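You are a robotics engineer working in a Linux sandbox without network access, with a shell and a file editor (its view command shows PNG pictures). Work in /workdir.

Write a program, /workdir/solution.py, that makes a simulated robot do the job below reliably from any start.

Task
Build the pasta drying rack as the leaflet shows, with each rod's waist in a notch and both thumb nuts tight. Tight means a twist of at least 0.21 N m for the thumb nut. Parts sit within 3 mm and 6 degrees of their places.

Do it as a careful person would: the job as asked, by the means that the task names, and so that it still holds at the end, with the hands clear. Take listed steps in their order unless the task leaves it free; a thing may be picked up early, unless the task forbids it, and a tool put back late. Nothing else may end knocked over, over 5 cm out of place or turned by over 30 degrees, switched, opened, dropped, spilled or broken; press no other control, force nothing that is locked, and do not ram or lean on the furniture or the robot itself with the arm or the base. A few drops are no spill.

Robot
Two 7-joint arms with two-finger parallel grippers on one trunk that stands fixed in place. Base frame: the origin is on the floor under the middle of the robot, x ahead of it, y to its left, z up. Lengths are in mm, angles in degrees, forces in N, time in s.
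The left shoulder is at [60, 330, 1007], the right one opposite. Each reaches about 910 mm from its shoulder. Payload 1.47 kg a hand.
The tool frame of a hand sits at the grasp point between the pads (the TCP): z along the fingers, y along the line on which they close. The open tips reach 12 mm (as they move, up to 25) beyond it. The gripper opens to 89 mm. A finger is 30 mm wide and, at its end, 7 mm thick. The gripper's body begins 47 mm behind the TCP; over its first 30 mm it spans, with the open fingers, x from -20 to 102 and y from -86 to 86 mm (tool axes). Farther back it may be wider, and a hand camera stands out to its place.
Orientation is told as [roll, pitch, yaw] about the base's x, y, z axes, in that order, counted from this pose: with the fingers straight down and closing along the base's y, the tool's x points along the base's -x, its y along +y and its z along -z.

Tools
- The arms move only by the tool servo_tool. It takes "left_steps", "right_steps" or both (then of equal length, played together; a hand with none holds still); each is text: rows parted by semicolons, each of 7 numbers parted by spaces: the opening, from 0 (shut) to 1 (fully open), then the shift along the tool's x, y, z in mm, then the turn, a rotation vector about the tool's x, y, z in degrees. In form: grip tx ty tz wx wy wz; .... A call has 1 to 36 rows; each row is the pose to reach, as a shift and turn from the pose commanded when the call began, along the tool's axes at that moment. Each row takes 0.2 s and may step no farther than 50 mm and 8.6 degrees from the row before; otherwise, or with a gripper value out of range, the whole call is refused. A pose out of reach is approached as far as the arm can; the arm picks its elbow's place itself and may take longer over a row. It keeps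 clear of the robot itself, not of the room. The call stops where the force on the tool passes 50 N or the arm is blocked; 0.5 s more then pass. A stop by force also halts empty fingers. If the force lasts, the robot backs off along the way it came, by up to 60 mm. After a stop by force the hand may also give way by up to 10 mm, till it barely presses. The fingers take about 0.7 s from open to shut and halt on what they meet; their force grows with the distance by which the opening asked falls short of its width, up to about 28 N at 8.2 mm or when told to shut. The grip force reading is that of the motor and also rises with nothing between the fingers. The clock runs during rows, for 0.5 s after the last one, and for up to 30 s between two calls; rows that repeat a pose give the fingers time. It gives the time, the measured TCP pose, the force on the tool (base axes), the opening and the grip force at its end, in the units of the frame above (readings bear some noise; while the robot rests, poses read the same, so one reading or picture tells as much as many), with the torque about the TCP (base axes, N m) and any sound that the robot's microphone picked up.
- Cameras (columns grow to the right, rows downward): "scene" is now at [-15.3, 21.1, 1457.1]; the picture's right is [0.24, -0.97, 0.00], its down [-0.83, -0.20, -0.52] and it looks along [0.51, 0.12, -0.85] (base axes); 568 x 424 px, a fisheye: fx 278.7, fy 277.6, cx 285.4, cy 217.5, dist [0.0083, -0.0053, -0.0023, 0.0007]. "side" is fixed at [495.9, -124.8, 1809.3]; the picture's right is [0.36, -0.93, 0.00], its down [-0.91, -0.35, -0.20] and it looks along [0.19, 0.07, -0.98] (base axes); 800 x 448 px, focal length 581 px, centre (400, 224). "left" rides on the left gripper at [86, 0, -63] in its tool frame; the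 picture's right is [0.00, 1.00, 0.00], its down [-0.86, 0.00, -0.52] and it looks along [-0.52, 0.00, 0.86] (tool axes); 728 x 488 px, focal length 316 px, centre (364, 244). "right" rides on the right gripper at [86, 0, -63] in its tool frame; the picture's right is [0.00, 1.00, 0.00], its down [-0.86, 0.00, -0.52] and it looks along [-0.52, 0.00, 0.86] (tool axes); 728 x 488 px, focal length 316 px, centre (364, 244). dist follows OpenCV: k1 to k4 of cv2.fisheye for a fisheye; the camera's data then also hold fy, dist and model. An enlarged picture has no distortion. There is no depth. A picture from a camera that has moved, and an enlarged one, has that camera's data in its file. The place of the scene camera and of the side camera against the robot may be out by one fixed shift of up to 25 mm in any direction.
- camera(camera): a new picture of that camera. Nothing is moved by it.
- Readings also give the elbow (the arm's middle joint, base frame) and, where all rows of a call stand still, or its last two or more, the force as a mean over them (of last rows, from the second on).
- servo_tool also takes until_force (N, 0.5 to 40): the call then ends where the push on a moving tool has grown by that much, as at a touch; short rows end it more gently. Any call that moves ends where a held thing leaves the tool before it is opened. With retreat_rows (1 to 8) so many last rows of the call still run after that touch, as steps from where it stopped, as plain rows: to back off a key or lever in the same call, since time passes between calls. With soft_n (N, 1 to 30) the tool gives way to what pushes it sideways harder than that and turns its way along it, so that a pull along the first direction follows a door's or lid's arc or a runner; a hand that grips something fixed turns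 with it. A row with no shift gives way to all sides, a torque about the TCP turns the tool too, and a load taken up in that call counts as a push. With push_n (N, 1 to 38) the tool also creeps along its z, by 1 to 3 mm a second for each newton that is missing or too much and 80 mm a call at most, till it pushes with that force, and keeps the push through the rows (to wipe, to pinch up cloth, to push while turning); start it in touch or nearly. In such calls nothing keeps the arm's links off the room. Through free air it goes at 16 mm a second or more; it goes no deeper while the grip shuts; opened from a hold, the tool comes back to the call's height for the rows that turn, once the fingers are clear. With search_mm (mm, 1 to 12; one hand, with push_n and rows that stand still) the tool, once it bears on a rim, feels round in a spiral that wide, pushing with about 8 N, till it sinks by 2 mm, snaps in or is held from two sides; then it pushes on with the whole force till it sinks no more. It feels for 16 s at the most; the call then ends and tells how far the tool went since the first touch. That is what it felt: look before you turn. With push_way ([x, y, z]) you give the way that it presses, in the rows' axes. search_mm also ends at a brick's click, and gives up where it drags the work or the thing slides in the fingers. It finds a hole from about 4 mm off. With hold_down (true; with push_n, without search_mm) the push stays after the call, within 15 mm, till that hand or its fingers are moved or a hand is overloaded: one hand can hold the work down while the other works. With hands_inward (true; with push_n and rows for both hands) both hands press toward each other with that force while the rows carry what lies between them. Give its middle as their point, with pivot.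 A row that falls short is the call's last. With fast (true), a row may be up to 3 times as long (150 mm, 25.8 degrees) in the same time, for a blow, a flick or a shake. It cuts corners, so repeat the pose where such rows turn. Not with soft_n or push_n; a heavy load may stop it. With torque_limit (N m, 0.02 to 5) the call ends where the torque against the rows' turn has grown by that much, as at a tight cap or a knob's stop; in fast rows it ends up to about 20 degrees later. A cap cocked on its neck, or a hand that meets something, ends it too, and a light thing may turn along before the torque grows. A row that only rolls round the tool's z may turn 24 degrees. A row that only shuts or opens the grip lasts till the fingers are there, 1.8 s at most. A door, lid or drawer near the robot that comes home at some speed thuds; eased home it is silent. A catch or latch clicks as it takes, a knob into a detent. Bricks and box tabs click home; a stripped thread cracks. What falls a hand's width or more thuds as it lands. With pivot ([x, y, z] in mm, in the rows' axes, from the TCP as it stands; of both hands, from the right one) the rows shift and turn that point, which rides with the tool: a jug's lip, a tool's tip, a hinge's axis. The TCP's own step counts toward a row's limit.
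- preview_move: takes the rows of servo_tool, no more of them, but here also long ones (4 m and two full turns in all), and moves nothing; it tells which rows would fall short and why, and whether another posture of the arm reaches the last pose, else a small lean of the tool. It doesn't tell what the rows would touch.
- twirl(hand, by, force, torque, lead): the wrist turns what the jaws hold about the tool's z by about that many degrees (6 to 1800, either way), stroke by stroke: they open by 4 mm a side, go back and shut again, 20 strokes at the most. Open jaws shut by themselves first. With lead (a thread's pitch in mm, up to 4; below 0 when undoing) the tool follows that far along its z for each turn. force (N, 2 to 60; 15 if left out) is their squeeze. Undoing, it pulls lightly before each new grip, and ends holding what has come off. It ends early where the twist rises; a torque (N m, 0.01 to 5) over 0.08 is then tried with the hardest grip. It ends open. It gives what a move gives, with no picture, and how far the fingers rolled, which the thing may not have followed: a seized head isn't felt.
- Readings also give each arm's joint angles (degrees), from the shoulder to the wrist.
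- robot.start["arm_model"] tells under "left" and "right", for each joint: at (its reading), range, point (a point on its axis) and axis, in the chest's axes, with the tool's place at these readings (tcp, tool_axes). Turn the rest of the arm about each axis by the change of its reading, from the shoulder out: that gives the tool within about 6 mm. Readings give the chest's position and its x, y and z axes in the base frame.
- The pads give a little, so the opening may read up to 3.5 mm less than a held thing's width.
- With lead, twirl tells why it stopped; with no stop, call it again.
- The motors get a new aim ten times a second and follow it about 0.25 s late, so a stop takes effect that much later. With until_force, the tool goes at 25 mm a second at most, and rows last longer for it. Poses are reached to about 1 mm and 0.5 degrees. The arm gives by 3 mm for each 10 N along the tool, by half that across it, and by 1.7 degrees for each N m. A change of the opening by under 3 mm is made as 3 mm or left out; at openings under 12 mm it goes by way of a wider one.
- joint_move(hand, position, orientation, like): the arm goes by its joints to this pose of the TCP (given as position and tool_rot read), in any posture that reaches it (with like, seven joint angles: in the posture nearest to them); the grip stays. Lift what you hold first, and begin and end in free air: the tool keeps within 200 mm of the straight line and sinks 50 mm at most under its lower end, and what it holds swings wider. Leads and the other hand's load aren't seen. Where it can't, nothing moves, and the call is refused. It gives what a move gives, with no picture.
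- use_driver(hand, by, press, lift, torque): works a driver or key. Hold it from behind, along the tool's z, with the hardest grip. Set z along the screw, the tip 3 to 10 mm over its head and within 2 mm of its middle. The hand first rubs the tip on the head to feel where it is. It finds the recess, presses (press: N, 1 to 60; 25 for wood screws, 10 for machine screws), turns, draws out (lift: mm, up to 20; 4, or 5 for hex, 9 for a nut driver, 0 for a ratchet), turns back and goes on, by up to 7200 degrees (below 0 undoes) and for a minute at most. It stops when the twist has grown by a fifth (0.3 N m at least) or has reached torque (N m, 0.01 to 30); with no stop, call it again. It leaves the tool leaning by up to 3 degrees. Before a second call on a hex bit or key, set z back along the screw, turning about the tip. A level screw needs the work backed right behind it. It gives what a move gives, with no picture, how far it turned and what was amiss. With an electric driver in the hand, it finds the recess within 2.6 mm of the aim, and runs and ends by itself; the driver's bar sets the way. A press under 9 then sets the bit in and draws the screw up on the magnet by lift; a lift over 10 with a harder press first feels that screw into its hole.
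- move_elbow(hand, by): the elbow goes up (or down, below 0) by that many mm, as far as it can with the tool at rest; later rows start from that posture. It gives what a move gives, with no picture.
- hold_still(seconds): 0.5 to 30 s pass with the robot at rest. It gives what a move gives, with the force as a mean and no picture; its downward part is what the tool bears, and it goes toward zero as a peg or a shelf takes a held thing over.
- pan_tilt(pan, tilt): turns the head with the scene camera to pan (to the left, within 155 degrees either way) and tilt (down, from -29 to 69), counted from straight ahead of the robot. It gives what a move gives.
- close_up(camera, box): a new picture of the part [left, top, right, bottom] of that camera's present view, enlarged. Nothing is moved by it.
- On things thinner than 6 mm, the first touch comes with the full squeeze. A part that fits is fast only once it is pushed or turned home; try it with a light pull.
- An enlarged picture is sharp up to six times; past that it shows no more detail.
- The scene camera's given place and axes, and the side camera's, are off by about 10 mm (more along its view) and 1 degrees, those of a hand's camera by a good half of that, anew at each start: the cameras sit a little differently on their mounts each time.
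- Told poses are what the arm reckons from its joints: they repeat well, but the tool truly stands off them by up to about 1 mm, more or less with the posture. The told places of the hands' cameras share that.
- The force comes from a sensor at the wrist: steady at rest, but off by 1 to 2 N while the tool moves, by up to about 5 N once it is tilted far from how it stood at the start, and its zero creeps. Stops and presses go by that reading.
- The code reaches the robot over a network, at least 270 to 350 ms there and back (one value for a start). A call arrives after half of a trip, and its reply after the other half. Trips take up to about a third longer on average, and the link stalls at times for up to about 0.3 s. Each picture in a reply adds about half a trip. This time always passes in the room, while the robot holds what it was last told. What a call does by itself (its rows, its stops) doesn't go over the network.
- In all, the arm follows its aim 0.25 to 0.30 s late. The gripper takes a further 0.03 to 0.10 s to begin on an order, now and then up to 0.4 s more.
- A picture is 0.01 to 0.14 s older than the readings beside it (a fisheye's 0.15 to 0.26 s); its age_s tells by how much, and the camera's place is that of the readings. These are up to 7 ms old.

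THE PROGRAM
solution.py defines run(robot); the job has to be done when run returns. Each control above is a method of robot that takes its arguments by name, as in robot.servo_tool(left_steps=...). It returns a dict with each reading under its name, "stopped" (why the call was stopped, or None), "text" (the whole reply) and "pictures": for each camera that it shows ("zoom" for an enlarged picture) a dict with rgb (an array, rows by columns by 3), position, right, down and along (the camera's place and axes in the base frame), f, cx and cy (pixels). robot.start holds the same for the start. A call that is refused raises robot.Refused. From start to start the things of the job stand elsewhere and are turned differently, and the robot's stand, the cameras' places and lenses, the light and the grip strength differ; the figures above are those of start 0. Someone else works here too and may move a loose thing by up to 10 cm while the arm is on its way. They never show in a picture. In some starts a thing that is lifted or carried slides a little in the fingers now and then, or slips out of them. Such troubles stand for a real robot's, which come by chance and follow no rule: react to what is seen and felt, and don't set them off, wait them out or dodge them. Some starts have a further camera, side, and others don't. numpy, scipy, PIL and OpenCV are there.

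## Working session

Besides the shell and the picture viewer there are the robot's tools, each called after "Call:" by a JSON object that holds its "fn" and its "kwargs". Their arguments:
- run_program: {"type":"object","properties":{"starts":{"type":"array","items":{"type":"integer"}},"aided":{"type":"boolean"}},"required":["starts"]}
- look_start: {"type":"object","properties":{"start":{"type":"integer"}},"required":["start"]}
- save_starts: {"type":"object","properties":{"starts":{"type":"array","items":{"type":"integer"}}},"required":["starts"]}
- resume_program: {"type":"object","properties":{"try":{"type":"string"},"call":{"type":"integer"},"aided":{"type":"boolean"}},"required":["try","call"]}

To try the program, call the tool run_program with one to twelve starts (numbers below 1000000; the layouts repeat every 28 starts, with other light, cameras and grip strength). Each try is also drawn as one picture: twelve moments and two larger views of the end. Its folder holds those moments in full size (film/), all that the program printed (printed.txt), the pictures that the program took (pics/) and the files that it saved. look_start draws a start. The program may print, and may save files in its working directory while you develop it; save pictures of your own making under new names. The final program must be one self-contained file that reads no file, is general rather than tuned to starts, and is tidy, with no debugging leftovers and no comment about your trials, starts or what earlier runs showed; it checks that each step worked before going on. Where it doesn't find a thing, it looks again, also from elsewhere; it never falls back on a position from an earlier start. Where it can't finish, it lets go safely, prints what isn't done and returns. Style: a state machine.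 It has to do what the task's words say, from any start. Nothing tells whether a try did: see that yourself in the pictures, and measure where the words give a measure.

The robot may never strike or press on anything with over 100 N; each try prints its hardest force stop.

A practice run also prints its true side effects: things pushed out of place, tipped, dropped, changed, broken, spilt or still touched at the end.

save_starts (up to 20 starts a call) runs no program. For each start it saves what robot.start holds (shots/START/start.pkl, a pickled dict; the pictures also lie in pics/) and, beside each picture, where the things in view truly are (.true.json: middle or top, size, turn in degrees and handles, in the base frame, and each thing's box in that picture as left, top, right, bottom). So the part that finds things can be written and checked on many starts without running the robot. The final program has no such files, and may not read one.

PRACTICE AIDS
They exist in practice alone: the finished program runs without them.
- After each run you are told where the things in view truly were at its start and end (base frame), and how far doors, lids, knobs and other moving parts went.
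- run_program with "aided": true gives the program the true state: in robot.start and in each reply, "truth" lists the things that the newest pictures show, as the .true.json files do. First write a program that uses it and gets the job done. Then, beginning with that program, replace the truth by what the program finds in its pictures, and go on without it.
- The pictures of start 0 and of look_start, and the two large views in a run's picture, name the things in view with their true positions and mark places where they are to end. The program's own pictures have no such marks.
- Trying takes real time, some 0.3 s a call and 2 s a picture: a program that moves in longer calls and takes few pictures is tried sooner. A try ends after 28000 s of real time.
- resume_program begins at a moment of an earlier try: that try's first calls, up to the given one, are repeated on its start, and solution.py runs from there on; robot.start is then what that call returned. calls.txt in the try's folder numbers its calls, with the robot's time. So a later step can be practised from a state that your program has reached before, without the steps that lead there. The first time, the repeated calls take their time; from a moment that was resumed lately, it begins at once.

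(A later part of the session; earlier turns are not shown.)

View /workdir/v/a.png

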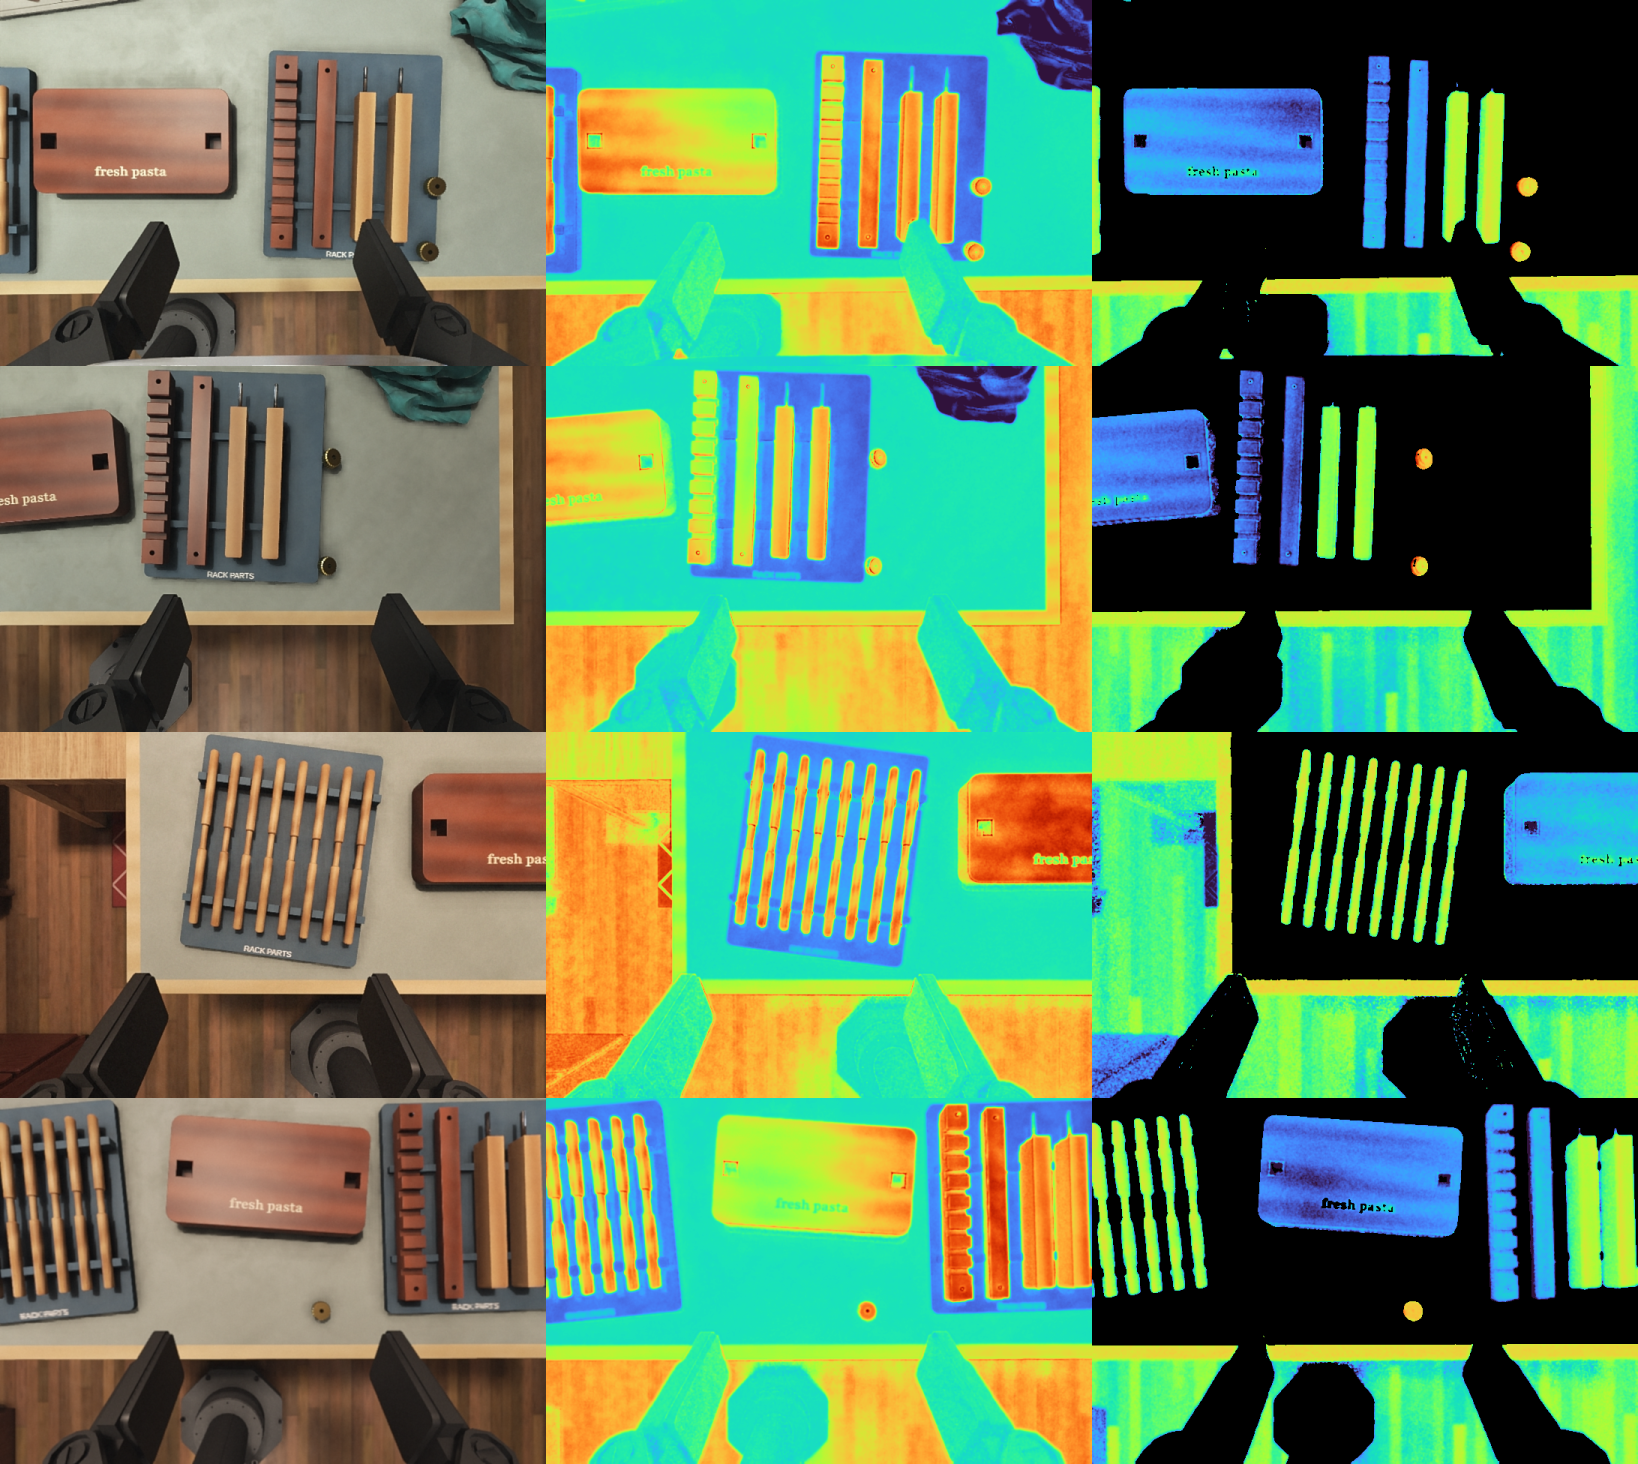

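```bash
cd /workdir && cat > src/a_geometry.py <<'E'
import numpy as np
import cv2
from scipy.spatial.transform import Rotation

X, Y, Z = np.eye(3)


# ---------------------------------------------------------------- geometry

def unit(v):
    v = np.asarray(v, float)
    return v / np.maximum(np.linalg.norm(v, axis=-1, keepdims=True), 1e-9)


def turn(axis, degrees):
    """The 4x4 pose of a turn about an axis through the origin."""
    return spin(unit(axis) * degrees)


def spin(vector):
    """The 4x4 pose of a rotation vector in degrees."""
    pose = np.eye(4)
    pose[:3, :3] = cv2.Rodrigues(np.radians(np.asarray(vector, float)))[0]
    return pose


def shift(x, y=None, z=None):
    pose = np.eye(4)
    pose[:3, 3] = x if y is None else (x, y, z)
    return pose


def frame(x, z, origin=(0, 0, 0)):
    """The pose with this x axis, and its z axis as near to the given one as can be."""
    x = unit(x)
    y = unit(np.cross(z, x))
    pose = shift(origin)
    pose[:3, :3] = np.stack([x, y, np.cross(x, y)], 1)
    return pose


def inverse(pose):
    result = np.eye(4)
    result[:3, :3] = pose[:3, :3].T
    result[:3, 3] = -pose[:3, :3].T @ pose[:3, 3]
    return result


def carry(pose, points):
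    return np.asarray(points, float) @ pose[:3, :3].T + pose[:3, 3]


def rotation_vector(pose):
    return Rotation.from_matrix(pose[:3, :3]).as_rotvec(degrees=True)


def angle_between(a, b):
    return float(np.degrees(np.arccos(np.clip(unit(a) @ unit(b), -1, 1))))


def bearing(vector):
    return float(np.degrees(np.arctan2(vector[1], vector[0])))


def wrap(degrees, period=360.0):
    return (degrees + period / 2) % period - period / 2


def ramp(value, zero, one):
    return np.clip((value - zero) / (one - zero), 0, 1)


def box(low, high):
    return np.array([low, high], float)


def box_distance(points, bounds):
    """How far points lie outside a box; below zero inside it."""
    outside = np.maximum(bounds[0] - points, points - bounds[1])
    return np.linalg.norm(np.maximum(outside, 0), axis=-1) + np.minimum(outside.max(-1), 0)


def box_hides(eye, points, bounds):
    """Which of the points a box hides from the eye."""
    ray = points - eye
    ray = np.where(np.abs(ray) < 1e-6, 1e-6, ray)
    first, second = (bounds[0] - eye) / ray, (bounds[1] - eye) / ray
    enter, leave = np.minimum(first, second).max(1), np.maximum(first, second).min(1)
    return (enter < leave) & (leave > 0) & (enter < 1)


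def box_points(bounds, spacing):
    """Points spread over the faces of a box."""
    axes = [np.linspace(a, b, int(np.ceil((b - a) / spacing)) + 1) for a, b in bounds.T]
    grid = np.stack(np.meshgrid(*axes, indexing="ij"), -1).reshape(-1, 3)
    return grid[box_distance(grid, bounds) > -1e-6]

E
cat > src/b_shapes.py <<'E'

# ---------------------------------------------------------------- the parts' shapes

# An edge is a set of samples, each a row of: point, tangent, the normals of its two faces,
# and 1 if it is sharp or 0 if it shows only as an outline.

def line_edge(start, end, normal_a, normal_b, sharp=1, spacing=3.0):
    start, end = np.array(start, float), np.array(end, float)
    count = max(2, int(np.linalg.norm(end - start) / spacing))
    points = start + np.outer((np.arange(count) + 0.5) / count, end - start)
    rest = np.r_[unit(end - start), unit(normal_a), unit(normal_b), sharp]
    return np.hstack([points, np.tile(rest, (count, 1))])


def rectangle_edges(x_range, y_range, z, face=1, wall=1, trim=1.0, spacing=3.0):
    """The rim of a level rectangle: face is +1 for a top, wall is -1 for an opening."""
    (x0, x1), (y0, y1) = x_range, y_range
    edges = []
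    for sign, x, y in ((-1, x0, y0), (1, x1, y1)):
        edges.append(line_edge((x0 + trim, y, z), (x1 - trim, y, z), face * Z, wall * sign * Y, 1, spacing))
        edges.append(line_edge((x, y0 + trim, z), (x, y1 - trim, z), face * Z, wall * sign * X, 1, spacing / 2))
    return edges


def ring_edge(centre, axis, radius, wall=1, count=24):
    """The rim of a disc that faces along the axis, or with wall -1 of a hole in it."""
    plane = frame(axis, np.roll(axis, 1))[:3, :3]
    angles = np.arange(count) * 2 * np.pi / count
    out = np.outer(np.cos(angles), plane[:, 1]) + np.outer(np.sin(angles), plane[:, 2])
    return np.hstack([centre + radius * out, np.cross(axis, out), np.tile(axis, (count, 1)), wall * out,
                      np.ones((count, 1))])


def cylinder_edges(axis, span, radius, spacing=3.0, sides=36):
    plane = frame(axis, np.roll(axis, 1))[:3, :3]

    def out(side):
        return plane @ (0, np.cos(2 * np.pi * side / sides), np.sin(2 * np.pi * side / sides))

    return [line_edge(span[0] * axis + radius * out(side), span[1] * axis + radius * out(side),
                      out(side - 0.5), out(side + 0.5), 0, spacing) for side in range(sides)]


class Shape:
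    """A kind of thing. Its x axis runs along it; in the finished rack it is the z axis of a nut,
    beam or rail that points up, and the x axis of a post."""

    def __init__(self, name, material, boxes, edges):
        self.name, self.material, self.boxes = name, material, boxes
        self.edges = np.vstack(edges)
        self.points = np.vstack([box_points(bounds, 9.0) for bounds in boxes])
        self.half = boxes[0][1]


STUD_OFFSET = 118.0     # from the rack's middle to a mortise, a stud or a hole
MORTISE_HALF = 11.55
MORTISE_DEPTH = 22.0
STUD_LENGTH = 40.0
NOTCHES = 27.0 * (np.arange(8) - 3.5)


def centred_box(*half):
    return box(-np.array(half), half)


def base_shape():
    edges = rectangle_edges((-140, 140), (-75, 75), 14, trim=20, spacing=5)
    for x in (-STUD_OFFSET, STUD_OFFSET):
        edges += rectangle_edges((x - MORTISE_HALF, x + MORTISE_HALF), (-MORTISE_HALF, MORTISE_HALF), 14,
                                 wall=-1, trim=2, spacing=2)
    return Shape("base", "dark", [centred_box(140, 75, 14)], edges)


def board_shape():
    edges = rectangle_edges((-155, 155), (-130, 130), 6, trim=12, spacing=8)
    return Shape("board", "board", [centred_box(155, 130, 6)], edges)


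def post_shape():
    edges = []
    for a, b in ((Y, Z), (Z, -Y), (-Y, -Z), (-Z, Y)):
        edges.append(line_edge(11 * (a + b) - 98 * X, 11 * (a + b) + 101 * X, a, b))
        edges.append(line_edge(11 * a - 9 * b + 102.5 * X, 11 * a + 9 * b + 102.5 * X, a, X, spacing=1.5))
        edges.append(line_edge(11 * a - 8 * b - 100.5 * X, 11 * a + 8 * b - 100.5 * X, a, a - X, spacing=2))
        edges.append(line_edge(9 * a - 8 * b - 102.5 * X, 9 * a + 8 * b - 102.5 * X, a - X, -X, spacing=2))
    stud = box((102.5, -3, -3), (102.5 + STUD_LENGTH, 3, 3))
    return Shape("post", "light", [centred_box(102.5, 11, 11), stud], edges)


def beam_shape():
    edges = rectangle_edges((-133, 133), (-15, 15), -10, face=-1)
    for start, end in zip(np.r_[-133, NOTCHES + 6.0], np.r_[NOTCHES - 6.0, 133]):
        edges += rectangle_edges((start, end), (-15, 15), 10, trim=1.5)
    edges += [ring_edge(x * X + 10 * up, up, 3.7, -1) for x in (-STUD_OFFSET, STUD_OFFSET) for up in (Z, -Z)]
    return Shape("beam", "dark", [centred_box(133, 15, 10)], edges)


def rail_shape():
    edges = rectangle_edges((-133, 133), (-13, 13), 6) + rectangle_edges((-133, 133), (-13, 13), -6, face=-1)
    edges += [ring_edge(x * X + 6 * up, up, 3.7, -1) for x in (-STUD_OFFSET, STUD_OFFSET) for up in (Z, -Z)]
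    return Shape("rail", "dark", [centred_box(133, 13, 6)], edges)


def rod_shape():
    edges = cylinder_edges(X, (-15, 15), 4.0)
    for way in (X, -X):
        edges += cylinder_edges(way, (19, 117), 6.0, spacing=4)
        edges += [ring_edge(120 * way, way, 5.0), ring_edge(17.5 * way, -way, 6.0)]
    return Shape("rod", "light", [centred_box(120, 6, 6)], edges)


BASE, BOARD, POST, BEAM, RAIL, ROD = base_shape(), board_shape(), post_shape(), beam_shape(), rail_shape(), rod_shape()

E
cat > dev_core.py <<'E'
import pickle,sys,glob
src=open('/workdir/src/a_geometry.py').read()+open('/workdir/src/b_shapes.py').read()
exec(src)
DOWN=np.diag([-1.,1.,-1.,1.])
def told_pose(read,h):
    T=shift(read[h+'_position']);T[:3,:3]=Rotation.from_euler('xyz',read[h+'_tool_rot'],degrees=True).as_matrix();return T@DOWN
NOM=np.eye(4);a=np.radians(31.15);NOM[:3,:3]=np.array([[0,1,0],[-np.cos(a),0,-np.sin(a)],[-np.sin(a),0,np.cos(a)]]).T;NOM[:3,3]=[86,0,-63]
def told_cam(p):
    T=shift(p['position']);T[:3,:3]=Rotation.from_matrix(np.array([p['right'],p['down'],p['along']]).T).as_matrix();return T
class V:
    def __init__(s,pic,pose):
        s.pose=pose;s.f=pic['f'];s.c=np.array([pic['cx'],pic['cy']])-0.5
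        s.img=cv2.GaussianBlur(pic['rgb'].astype(np.float32),(0,0),0.7)
        x=s.img;lum=x.mean(2);sat=(x.max(2)-x.min(2))/(lum+1)
        w=np.median(x[(lum>np.percentile(lum,55))&(sat<0.3)],0)
        L=np.log(x/w+0.04);warm=L[...,0]-L[...,2];hue=(L[...,1]-L[...,2])/np.maximum(warm,1e-3)
        s.mat={'dark':ramp(warm,.1,.22)*ramp(hue,.47,.37),'light':ramp(warm,.15,.3)*ramp(hue,.35,.45)*ramp(hue,.72,.62),'board':ramp(warm,-.06,-.14)*ramp(warm,-.7,-.5),'black':ramp(lum/w.mean(),.36,.24)}
    def project(s,P,pose=None):
        q=carry(inverse(s.pose if pose is None else pose),P);return s.c+s.f*q[:,:2]/q[:,2:]
def samp(img,u): return cv2.remap(img.astype(np.float32),u[...,0].astype(np.float32),u[...,1].astype(np.float32),cv2.INTER_CUBIC,borderMode=cv2.BORDER_REPLICATE)
def measure(v,E,T,material,reach):
    P=carry(T,E[:,:3]);R=T[:3,:3];t,na,nb=E[:,3:6]@R.T,E[:,6:9]@R.T,E[:,9:12]@R.T
    eye=unit(v.pose[:3,3]-P);fa,fb=(eye*na).sum(1),(eye*nb).sum(1)
    outline=(fa>0)!=(fb>0);ok=outline|((E[:,12]>0)&(fa>0))
    u=v.project(P);H,W=v.img.shape[:2]
    ok&=(u[:,0]>3)&(u[:,0]<W-4)&(u[:,1]>3)&(u[:,1]<H-4)
    d=unit(v.project(P+.1*t)-u);n=np.c_[-d[:,1],d[:,0]]
    first=np.where(outline,fa>0,na[:,2]>=nb[:,2])[:,None]
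    face,other=np.where(first,na,nb),np.where(first,nb,na)
    out=np.where(outline[:,None],na+nb,other-face*(other*face).sum(1,keepdims=True))
    n*=np.sign(((v.project(P+.1*unit(out))-u)*n).sum(1))[:,None]
    idx=np.flatnonzero(ok);u,n,outline=u[idx],n[idx],outline[idx]
    if not len(idx): return idx,u,n,np.zeros((0,1)),np.zeros((0,1))
    s=np.arange(-reach-3,reach+3.1,.5);pos=u[:,None]+s[None,:,None]*n[:,None]
    col=samp(v.img,pos);m=np.clip(samp(v.mat[material],pos),0,1)
    g=np.linalg.norm(col[:,2:]-col[:,:-2],axis=2);g=np.pad(g,((0,0),(1,1)))
    c=slice(5,-5);l,r=g[:,4:-6],g[:,6:-4];gc=g[:,c]
    peak=(gc>l)&(gc>=r);off=s[c]+.25*(r-l)/np.maximum(2*gc-l-r,1e-3)
    mi,mo=m[:,1:-9],m[:,9:-1];li,lo=col[:,1:-9].mean(2),col[:,9:-1].mean(2)
    pol=np.where(outline[:,None],1-.7*mo,np.where(li>lo,1,.3))
    st=peak*gc**2/(gc**2+12**2)*(.05+.95*mi)*pol
    return idx,u,n,off,st
def fit(views,E,T,material,free,reach=12):
    free=np.array(free,float)
    for rc in (reach,min(reach,5),2.5,2.5):
        Js,Os,Ss=[],[],[]
        for v in views:
            idx,u,n,off,st=measure(v,E,T,material,rc)
            if not len(idx):continue
            J=np.stack([((v.project(carry(T@(shift(d[:3])@spin(d[3:])),E[idx,:3]))-u)*n).sum(1)/.01 for d in np.eye(6)*.01],1)
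            Js.append(J);Os.append(off);Ss.append(st)
        J,O,S=np.vstack(Js),np.vstack(Os),np.vstack(Ss);d=np.zeros(6)
        for sg in np.geomspace(rc/2,.6,8):
            w=S*np.exp(-.5*((O-(J@d)[:,None])/sg)**2);tot=w.sum(1);tg=(w*O).sum(1)/(tot+1e-9);W=tot/(tot+.15)/sg**2
            d=np.linalg.solve((J.T*W)@J+np.diag(1/(free+1e-4)**2),J.T@(W*tg))
        T=T@shift(d[:3])@spin(d[3:])
    return T,float(np.mean(tot>.2))
def draw(v,E,T,material,im):
    idx,u,n,off,st=measure(v,E,T,material,2.5)
    good=(st*np.exp(-.5*(off/.7)**2)).sum(1)>.2
    k=im.shape[1]/v.img.shape[1]
    for p,g in zip(u,good): cv2.circle(im,tuple(((p+.5)*k).astype(int)),1,(0,255,0) if g else (0,0,255),-1)
SH={'pasta rack base':BASE,'square post':POST,'notched beam':BEAM,'clamp rail':RAIL,'drying rod':ROD}
def truth_pose(t):
    yaw=t['yaw']+(90 if t['name'] in('square post','drying rod') else 0)
    T=shift(t['centre'])@turn(Z,yaw)
    return T@shift(-20,0,0) if t['name']=='square post' else T
E
cat > t2.py <<'E'
from dev_core import *
from scipy.optimize import least_squares
res={}
for st in (2,8,18,4):
  for h in ('right','left'):
    ds=[pickle.load(open(f,'rb')) for f in sorted(glob.glob(f'runs/010_start{st}/?_{h}_*.pkl'))]
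    tr=ds[0]['truth'];tr=tr if isinstance(tr,list) else tr['things']
    allt={}
    for d in ds:
        for t in d['truth']: allt[(t['name'],tuple(t['centre']))]=t
    th=[t for t in allt.values() if t['name'] in SH and (t['name']!='drying rod' or h=='left')]
    Ts=[truth_pose(t) for t in th]
    for mode in ('cam','tool'):
        told=[told_cam(d['pic']) if mode=='cam' else told_pose(d['read'],h)@NOM for d in ds]
        vs=[V(d['pic'],T) for d,T in zip(ds,told)]
        # coarse: per-view fit on the base
        b=[i for i,t in enumerate(th) if t['name']=='pasta rack base'][0]
        Ms=[]
        for v,T in zip(vs,told):
            try: Tb,q=fit([v],BASE.edges,Ts[b],'dark',[8,8,8,.5,.5,1],30)
            except Exception: continue
            if q>.6: Ms.append((v,Tb))
        C=BASE.edges[::20,:3]
        x=least_squares(lambda x:np.concatenate([(v.project(carry(Tb,C))-v.project(carry(Ts[b],C),v.pose@shift(x[:3])@spin(x[3:]))).ravel() for v,Tb in Ms]),np.zeros(6),loss='soft_l1').x
        x=np.r_[x,np.zeros(3*len(th)+1),np.zeros(6*len(vs))]
        no=len(th)
        def unpack(x):
            M=shift(x[:3])@spin(x[3:6]);o=x[6:6+3*no].reshape(-1,3);e=x[7+3*no:].reshape(-1,6)
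            return [T@inverse(NOM)@shift(k[:3])@spin(k[3:])@NOM@M for T,k in zip(told,e)],[shift(a[0],a[1],x[6+3*no])@T@turn(Z,a[2]) for a,T in zip(o,Ts)],e
        for it,rc in enumerate((6,4,2.5,2.5)):
            cams,objs,e=unpack(x);obs=[]
            for i,v in enumerate(vs):
                v.pose=cams[i]
                for j,t in enumerate(th):
                    sh=SH[t['name']];idx,u,n,off,s=measure(v,sh.edges,objs[j],sh.material,rc)
                    if len(idx)<10:continue
                    w=s*np.exp(-.5*(off/(rc/2))**2);k=w.argmax(1);a=np.arange(len(k));g=w[a,k]>.25
                    obs.append((i,j,sh.edges[idx[g],:3],(u+off[a,k][:,None]*n)[g],n[g]))
            def f(x):
                cams,objs,e=unpack(x)
                return np.concatenate([((vs[i].project(carry(objs[j],P),cams[i])-u)*n).sum(1) for i,j,P,u,n in obs]+[(e/np.array([.5,.5,.5,.06,.06,.06])).ravel()*3])
            for _ in range(2):
                r=f(x);J=np.stack([(f(x+d*1e-3)-r)/1e-3 for d in np.eye(len(x))],1)
                w=1/(1+(r/.5)**2);w[-6*len(vs):]=1
                x=x-np.linalg.solve((J.T*w)@J+1e-6*np.eye(len(x)),J.T@(w*r))
        cams,objs,e=unpack(x);r=f(x)
        print(st,h,mode,'mount',x[:6].round(2),'dz %.2f'%x[6+3*no],'med %.2f'%np.median(abs(r)),'e rms',e.std(0).round(2),'base',(objs[b][:3,3]-Ts[b][:3,3]).round(1),flush=True)
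        res[st,h,mode]=dict(x=x,cams=cams,objs=objs,names=[t['name'] for t in th],e=e)
pickle.dump(res,open('ba.pkl','wb'))
E
time python3 t2.py
```

```text
2 right cam mount [ 3.55  5.81 -9.15 -0.61  0.22  0.67] dz 3.21 med 0.21 e rms [0.22 0.25 0.12 0.03 0.02 0.01] base [-3.  -1.   3.2]
2 right tool mount [ 3.36  5.37 -8.62 -0.61  0.28  0.58] dz 0.66 med 0.21 e rms [0.22 0.27 0.15 0.03 0.01 0.01] base [-1.   0.7  0.7]
2 left cam mount [-5.2  -4.78 -9.49 -0.01  0.04 -0.07] dz -1.64 med 0.30 e rms [0.1  0.21 0.15 0.01 0.01 0.01] base [-0.4 -2.2 -1.6]
2 left tool mount [-5.48 -5.14 -9.61 -0.01  0.11 -0.11] dz -0.33 med 0.28 e rms [0.08 0.26 0.16 0.02 0.01 0.01] base [-0.3 -0.7 -0.3]
8 right cam mount [-1.95  3.21 -3.7   0.03 -0.69  0.31] dz 1.31 med 0.20 e rms [0.16 0.14 0.17 0.01 0.01 0.01] base [ 1.7 -0.3  1.3]
8 right tool mount [-1.83  2.59 -3.58 -0.02 -0.72  0.36] dz -0.61 med 0.20 e rms [0.21 0.21 0.14 0.02 0.02 0.01] base [ 0.2 -0.5 -0.6]
8 left cam mount [-6.8  -0.11 -2.75  0.41  0.73 -0.41] dz -2.62 med 0.21 e rms [0.14 0.28 0.14 0.02 0.01 0.01] base [-0.4 -0.1 -2.6]
8 left tool mount [-6.84 -0.07 -3.37  0.38  0.72 -0.35] dz -0.59 med 0.21 e rms [0.14 0.28 0.11 0.02 0.01 0.02] base [-1.2 -1.  -0.6]
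18 right cam mount [  3.47  -3.18 -12.96  -0.32   0.08   0.15] dz 0.56 med 0.23 e rms [0.07 0.06 0.1  0.01 0.01 0.01] base [-0.6  1.3  0.6]
18 right tool mount [  3.78  -2.92 -13.37  -0.26   0.03   0.18] dz -0.64 med 0.24 e rms [0.09 0.08 0.12 0.01 0.01 0.01] base [ 0.2  0.1 -0.6]
18 left cam mount [ 5.8  -1.54  2.43 -0.17 -0.45 -0.02] dz -1.28 med 0.21 e rms [0.13 0.15 0.2  0.01 0.01 0.01] base [-0.2 -0.6 -1.3]
18 left tool mount [ 6.08 -1.53  2.   -0.17 -0.49  0.05] dz -0.12 med 0.21 e rms [0.07 0.14 0.1  0.01 0.01 0.01] base [-0.3 -0.8 -0.1]
4 right cam mount [-2.49  1.47  0.62 -0.12  0.3   0.08] dz 0.91 med 0.27 e rms [0.09 0.1  0.08 0.01 0.01 0.01] base [-1.4 -0.2  0.9]
4 right tool mount [-2.31  1.3   0.85 -0.1   0.31  0.05] dz -0.96 med 0.28 e rms [0.12 0.13 0.11 0.02 0.01 0.01] base [-0.   0.7 -1. ]
4 left cam mount [0.14 4.15 4.99 0.04 0.79 0.06] dz -2.02 med 0.22 e rms [0.11 0.22 0.11 0.01 0.01 0.01] base [-0.2 -0.6 -2. ]
4 left tool mount [ 0.18  4.16  4.53  0.05  0.8  -0.  ] dz -0.72 med 0.22 e rms [0.12 0.22 0.13 0.02 0.01 0.01] base [-0.7  0.2 -0.7]
real	1m23.208s
user	1m36.151s
sys	0m0.418s
```

```bash
cd /workdir && ls -la . src runs v | head -120
```

```text
.:
total 144
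drwxr-xr-x  8 agent agent  4096 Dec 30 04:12 .
drwxr-xr-x 22 root  root   4096 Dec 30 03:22 ..
-rw-r--r--  1 agent agent 77673 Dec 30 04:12 ba.pkl
-rw-r--r--  1 agent agent  4204 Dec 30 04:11 dev_core.py
-rw-r--r--  1 agent agent   625 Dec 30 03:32 mont.py
drwxr-xr-x  2 agent agent  4096 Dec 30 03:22 pics
drwxr-xr-x 13 agent agent  4096 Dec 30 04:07 runs
drwxr-xr-x 30 agent agent  4096 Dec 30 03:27 shots
-rw-r--r--  1 agent agent  5395 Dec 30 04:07 solution.py
drwxr-xr-x  2 agent agent  4096 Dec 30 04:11 src
drwxr-xr-x  3 agent agent  4096 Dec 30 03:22 start0
-rw-r--r--  1 agent agent  1394 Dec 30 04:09 t1.py
-rw-r--r--  1 agent agent  2913 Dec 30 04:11 t2.py
-rw-r--r--  1 agent agent   654 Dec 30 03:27 tab.py
drwxr-xr-x  2 agent agent  4096 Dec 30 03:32 v

runs:
total 52
drwxr-xr-x 13 agent agent 4096 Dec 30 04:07 .
drwxr-xr-x  8 agent agent 4096 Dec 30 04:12 ..
drwxr-xr-x  4 agent agent 4096 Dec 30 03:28 003_start4
drwxr-xr-x  4 agent agent 4096 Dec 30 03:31 004_start0
drwxr-xr-x  4 agent agent 4096 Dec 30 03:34 005_start0
drwxr-xr-x  4 agent agent 4096 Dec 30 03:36 006_start0
drwxr-xr-x  4 agent agent 4096 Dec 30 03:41 007_start0
drwxr-xr-x  4 agent agent 4096 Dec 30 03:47 008_start0
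drwxr-xr-x  4 agent agent 4096 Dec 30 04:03 009_start0
drwxr-xr-x  4 agent agent 4096 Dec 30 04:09 010_start18
drwxr-xr-x  4 agent agent 4096 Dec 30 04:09 010_start2
drwxr-xr-x  4 agent agent 4096 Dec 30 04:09 010_start4
drwxr-xr-x  4 agent agent 4096 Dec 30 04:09 010_start8

src:
total 52
drwxr-xr-x 2 agent agent 4096 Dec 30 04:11 .
drwxr-xr-x 8 agent agent 4096 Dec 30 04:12 ..
-rw-r--r-- 1 agent agent 2700 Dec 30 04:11 a_geometry.py
-rw-r--r-- 1 agent agent 5086 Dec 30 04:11 b_shapes.py
-rw-r--r-- 1 agent agent 1465 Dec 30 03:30 e1.py
-rw-r--r-- 1 agent agent 2200 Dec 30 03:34 e2.py
-rw-r--r-- 1 agent agent 2534 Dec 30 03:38 e3.py
-rw-r--r-- 1 agent agent 3165 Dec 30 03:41 e4.py
-rw-r--r-- 1 agent agent 4336 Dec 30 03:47 e5.py
-rw-r--r-- 1 agent agent 1601 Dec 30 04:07 e6.py
-rw-r--r-- 1 agent agent 3794 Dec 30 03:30 x_lib.py

v:
total 23240
drwxr-xr-x 2 agent agent    4096 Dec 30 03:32 .
drwxr-xr-x 8 agent agent    4096 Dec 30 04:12 ..
-rw-r--r-- 1 agent agent 3148072 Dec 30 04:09 a.png
-rw-r--r-- 1 agent agent 2247336 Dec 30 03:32 b.png
-rw-r--r-- 1 agent agent 2060569 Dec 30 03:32 c.png
-rw-r--r-- 1 agent agent 3658037 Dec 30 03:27 side0.png
-rw-r--r-- 1 agent agent 3356840 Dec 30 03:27 side1.png
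-rw-r--r-- 1 agent agent 3561354 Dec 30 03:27 side2.png
-rw-r--r-- 1 agent agent 3404537 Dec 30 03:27 side3.png
-rw-r--r-- 1 agent agent 2333425 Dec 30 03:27 side4.png
```

```bash
cd /workdir && cat src/a_geometry.py src/b_shapes.py
```

```text
import numpy as np
import cv2
from scipy.spatial.transform import Rotation

X, Y, Z = np.eye(3)


# ---------------------------------------------------------------- geometry

def unit(v):
    v = np.asarray(v, float)
    return v / np.maximum(np.linalg.norm(v, axis=-1, keepdims=True), 1e-9)


def turn(axis, degrees):
    """The 4x4 pose of a turn about an axis through the origin."""
    return spin(unit(axis) * degrees)


def spin(vector):
    """The 4x4 pose of a rotation vector in degrees."""
    pose = np.eye(4)
    pose[:3, :3] = cv2.Rodrigues(np.radians(np.asarray(vector, float)))[0]
    return pose


def shift(x, y=None, z=None):
    pose = np.eye(4)
    pose[:3, 3] = x if y is None else (x, y, z)
    return pose


def frame(x, z, origin=(0, 0, 0)):
    """The pose with this x axis, and its z axis as near to the given one as can be."""
    x = unit(x)
    y = unit(np.cross(z, x))
    pose = shift(origin)
    pose[:3, :3] = np.stack([x, y, np.cross(x, y)], 1)
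    return pose


def inverse(pose):
    result = np.eye(4)
    result[:3, :3] = pose[:3, :3].T
    result[:3, 3] = -pose[:3, :3].T @ pose[:3, 3]
    return result


def carry(pose, points):
    return np.asarray(points, float) @ pose[:3, :3].T + pose[:3, 3]


def rotation_vector(pose):
    return Rotation.from_matrix(pose[:3, :3]).as_rotvec(degrees=True)


def angle_between(a, b):
    return float(np.degrees(np.arccos(np.clip(unit(a) @ unit(b), -1, 1))))


def bearing(vector):
    return float(np.degrees(np.arctan2(vector[1], vector[0])))


def wrap(degrees, period=360.0):
    return (degrees + period / 2) % period - period / 2


def ramp(value, zero, one):
    return np.clip((value - zero) / (one - zero), 0, 1)


def box(low, high):
    return np.array([low, high], float)


def box_distance(points, bounds):
    """How far points lie outside a box; below zero inside it."""
    outside = np.maximum(bounds[0] - points, points - bounds[1])
    return np.linalg.norm(np.maximum(outside, 0), axis=-1) + np.minimum(outside.max(-1), 0)


def box_hides(eye, points, bounds):
    """Which of the points a box hides from the eye."""
    ray = points - eye
    ray = np.where(np.abs(ray) < 1e-6, 1e-6, ray)
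    first, second = (bounds[0] - eye) / ray, (bounds[1] - eye) / ray
    enter, leave = np.minimum(first, second).max(1), np.maximum(first, second).min(1)
    return (enter < leave) & (leave > 0) & (enter < 1)


def box_points(bounds, spacing):
    """Points spread over the faces of a box."""
    axes = [np.linspace(a, b, int(np.ceil((b - a) / spacing)) + 1) for a, b in bounds.T]
    grid = np.stack(np.meshgrid(*axes, indexing="ij"), -1).reshape(-1, 3)
    return grid[box_distance(grid, bounds) > -1e-6]


# ---------------------------------------------------------------- the parts' shapes

# An edge is a set of samples, each a row of: point, tangent, the normals of its two faces,
# and 1 if it is sharp or 0 if it shows only as an outline.

def line_edge(start, end, normal_a, normal_b, sharp=1, spacing=3.0):
    start, end = np.array(start, float), np.array(end, float)
    count = max(2, int(np.linalg.norm(end - start) / spacing))
    points = start + np.outer((np.arange(count) + 0.5) / count, end - start)
    rest = np.r_[unit(end - start), unit(normal_a), unit(normal_b), sharp]
    return np.hstack([points, np.tile(rest, (count, 1))])


def rectangle_edges(x_range, y_range, z, face=1, wall=1, trim=1.0, spacing=3.0):
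    """The rim of a level rectangle: face is +1 for a top, wall is -1 for an opening."""
    (x0, x1), (y0, y1) = x_range, y_range
    edges = []
    for sign, x, y in ((-1, x0, y0), (1, x1, y1)):
        edges.append(line_edge((x0 + trim, y, z), (x1 - trim, y, z), face * Z, wall * sign * Y, 1, spacing))
        edges.append(line_edge((x, y0 + trim, z), (x, y1 - trim, z), face * Z, wall * sign * X, 1, spacing / 2))
    return edges


def ring_edge(centre, axis, radius, wall=1, count=24):
    """The rim of a disc that faces along the axis, or with wall -1 of a hole in it."""
    plane = frame(axis, np.roll(axis, 1))[:3, :3]
    angles = np.arange(count) * 2 * np.pi / count
    out = np.outer(np.cos(angles), plane[:, 1]) + np.outer(np.sin(angles), plane[:, 2])
    return np.hstack([centre + radius * out, np.cross(axis, out), np.tile(axis, (count, 1)), wall * out,
                      np.ones((count, 1))])


def cylinder_edges(axis, span, radius, spacing=3.0, sides=36):
    plane = frame(axis, np.roll(axis, 1))[:3, :3]

    def out(side):
        return plane @ (0, np.cos(2 * np.pi * side / sides), np.sin(2 * np.pi * side / sides))

    return [line_edge(span[0] * axis + radius * out(side), span[1] * axis + radius * out(side),
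                      out(side - 0.5), out(side + 0.5), 0, spacing) for side in range(sides)]


class Shape:
    """A kind of thing. Its x axis runs along it; in the finished rack it is the z axis of a nut,
    beam or rail that points up, and the x axis of a post."""

    def __init__(self, name, material, boxes, edges):
        self.name, self.material, self.boxes = name, material, boxes
        self.edges = np.vstack(edges)
        self.points = np.vstack([box_points(bounds, 9.0) for bounds in boxes])
        self.half = boxes[0][1]


STUD_OFFSET = 118.0     # from the rack's middle to a mortise, a stud or a hole
MORTISE_HALF = 11.55
MORTISE_DEPTH = 22.0
STUD_LENGTH = 40.0
NOTCHES = 27.0 * (np.arange(8) - 3.5)


def centred_box(*half):
    return box(-np.array(half), half)


def base_shape():
    edges = rectangle_edges((-140, 140), (-75, 75), 14, trim=20, spacing=5)
    for x in (-STUD_OFFSET, STUD_OFFSET):
        edges += rectangle_edges((x - MORTISE_HALF, x + MORTISE_HALF), (-MORTISE_HALF, MORTISE_HALF), 14,
                                 wall=-1, trim=2, spacing=2)
    return Shape("base", "dark", [centred_box(140, 75, 14)], edges)


def board_shape():
    edges = rectangle_edges((-155, 155), (-130, 130), 6, trim=12, spacing=8)
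    return Shape("board", "board", [centred_box(155, 130, 6)], edges)


def post_shape():
    edges = []
    for a, b in ((Y, Z), (Z, -Y), (-Y, -Z), (-Z, Y)):
        edges.append(line_edge(11 * (a + b) - 98 * X, 11 * (a + b) + 101 * X, a, b))
        edges.append(line_edge(11 * a - 9 * b + 102.5 * X, 11 * a + 9 * b + 102.5 * X, a, X, spacing=1.5))
        edges.append(line_edge(11 * a - 8 * b - 100.5 * X, 11 * a + 8 * b - 100.5 * X, a, a - X, spacing=2))
        edges.append(line_edge(9 * a - 8 * b - 102.5 * X, 9 * a + 8 * b - 102.5 * X, a - X, -X, spacing=2))
    stud = box((102.5, -3, -3), (102.5 + STUD_LENGTH, 3, 3))
    return Shape("post", "light", [centred_box(102.5, 11, 11), stud], edges)


def beam_shape():
    edges = rectangle_edges((-133, 133), (-15, 15), -10, face=-1)
    for start, end in zip(np.r_[-133, NOTCHES + 6.0], np.r_[NOTCHES - 6.0, 133]):
        edges += rectangle_edges((start, end), (-15, 15), 10, trim=1.5)
    edges += [ring_edge(x * X + 10 * up, up, 3.7, -1) for x in (-STUD_OFFSET, STUD_OFFSET) for up in (Z, -Z)]
    return Shape("beam", "dark", [centred_box(133, 15, 10)], edges)


def rail_shape():
    edges = rectangle_edges((-133, 133), (-13, 13), 6) + rectangle_edges((-133, 133), (-13, 13), -6, face=-1)
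    edges += [ring_edge(x * X + 6 * up, up, 3.7, -1) for x in (-STUD_OFFSET, STUD_OFFSET) for up in (Z, -Z)]
    return Shape("rail", "dark", [centred_box(133, 13, 6)], edges)


def rod_shape():
    edges = cylinder_edges(X, (-15, 15), 4.0)
    for way in (X, -X):
        edges += cylinder_edges(way, (19, 117), 6.0, spacing=4)
        edges += [ring_edge(120 * way, way, 5.0), ring_edge(17.5 * way, -way, 6.0)]
    return Shape("rod", "light", [centred_box(120, 6, 6)], edges)


BASE, BOARD, POST, BEAM, RAIL, ROD = base_shape(), board_shape(), post_shape(), beam_shape(), rail_shape(), rod_shape()
```

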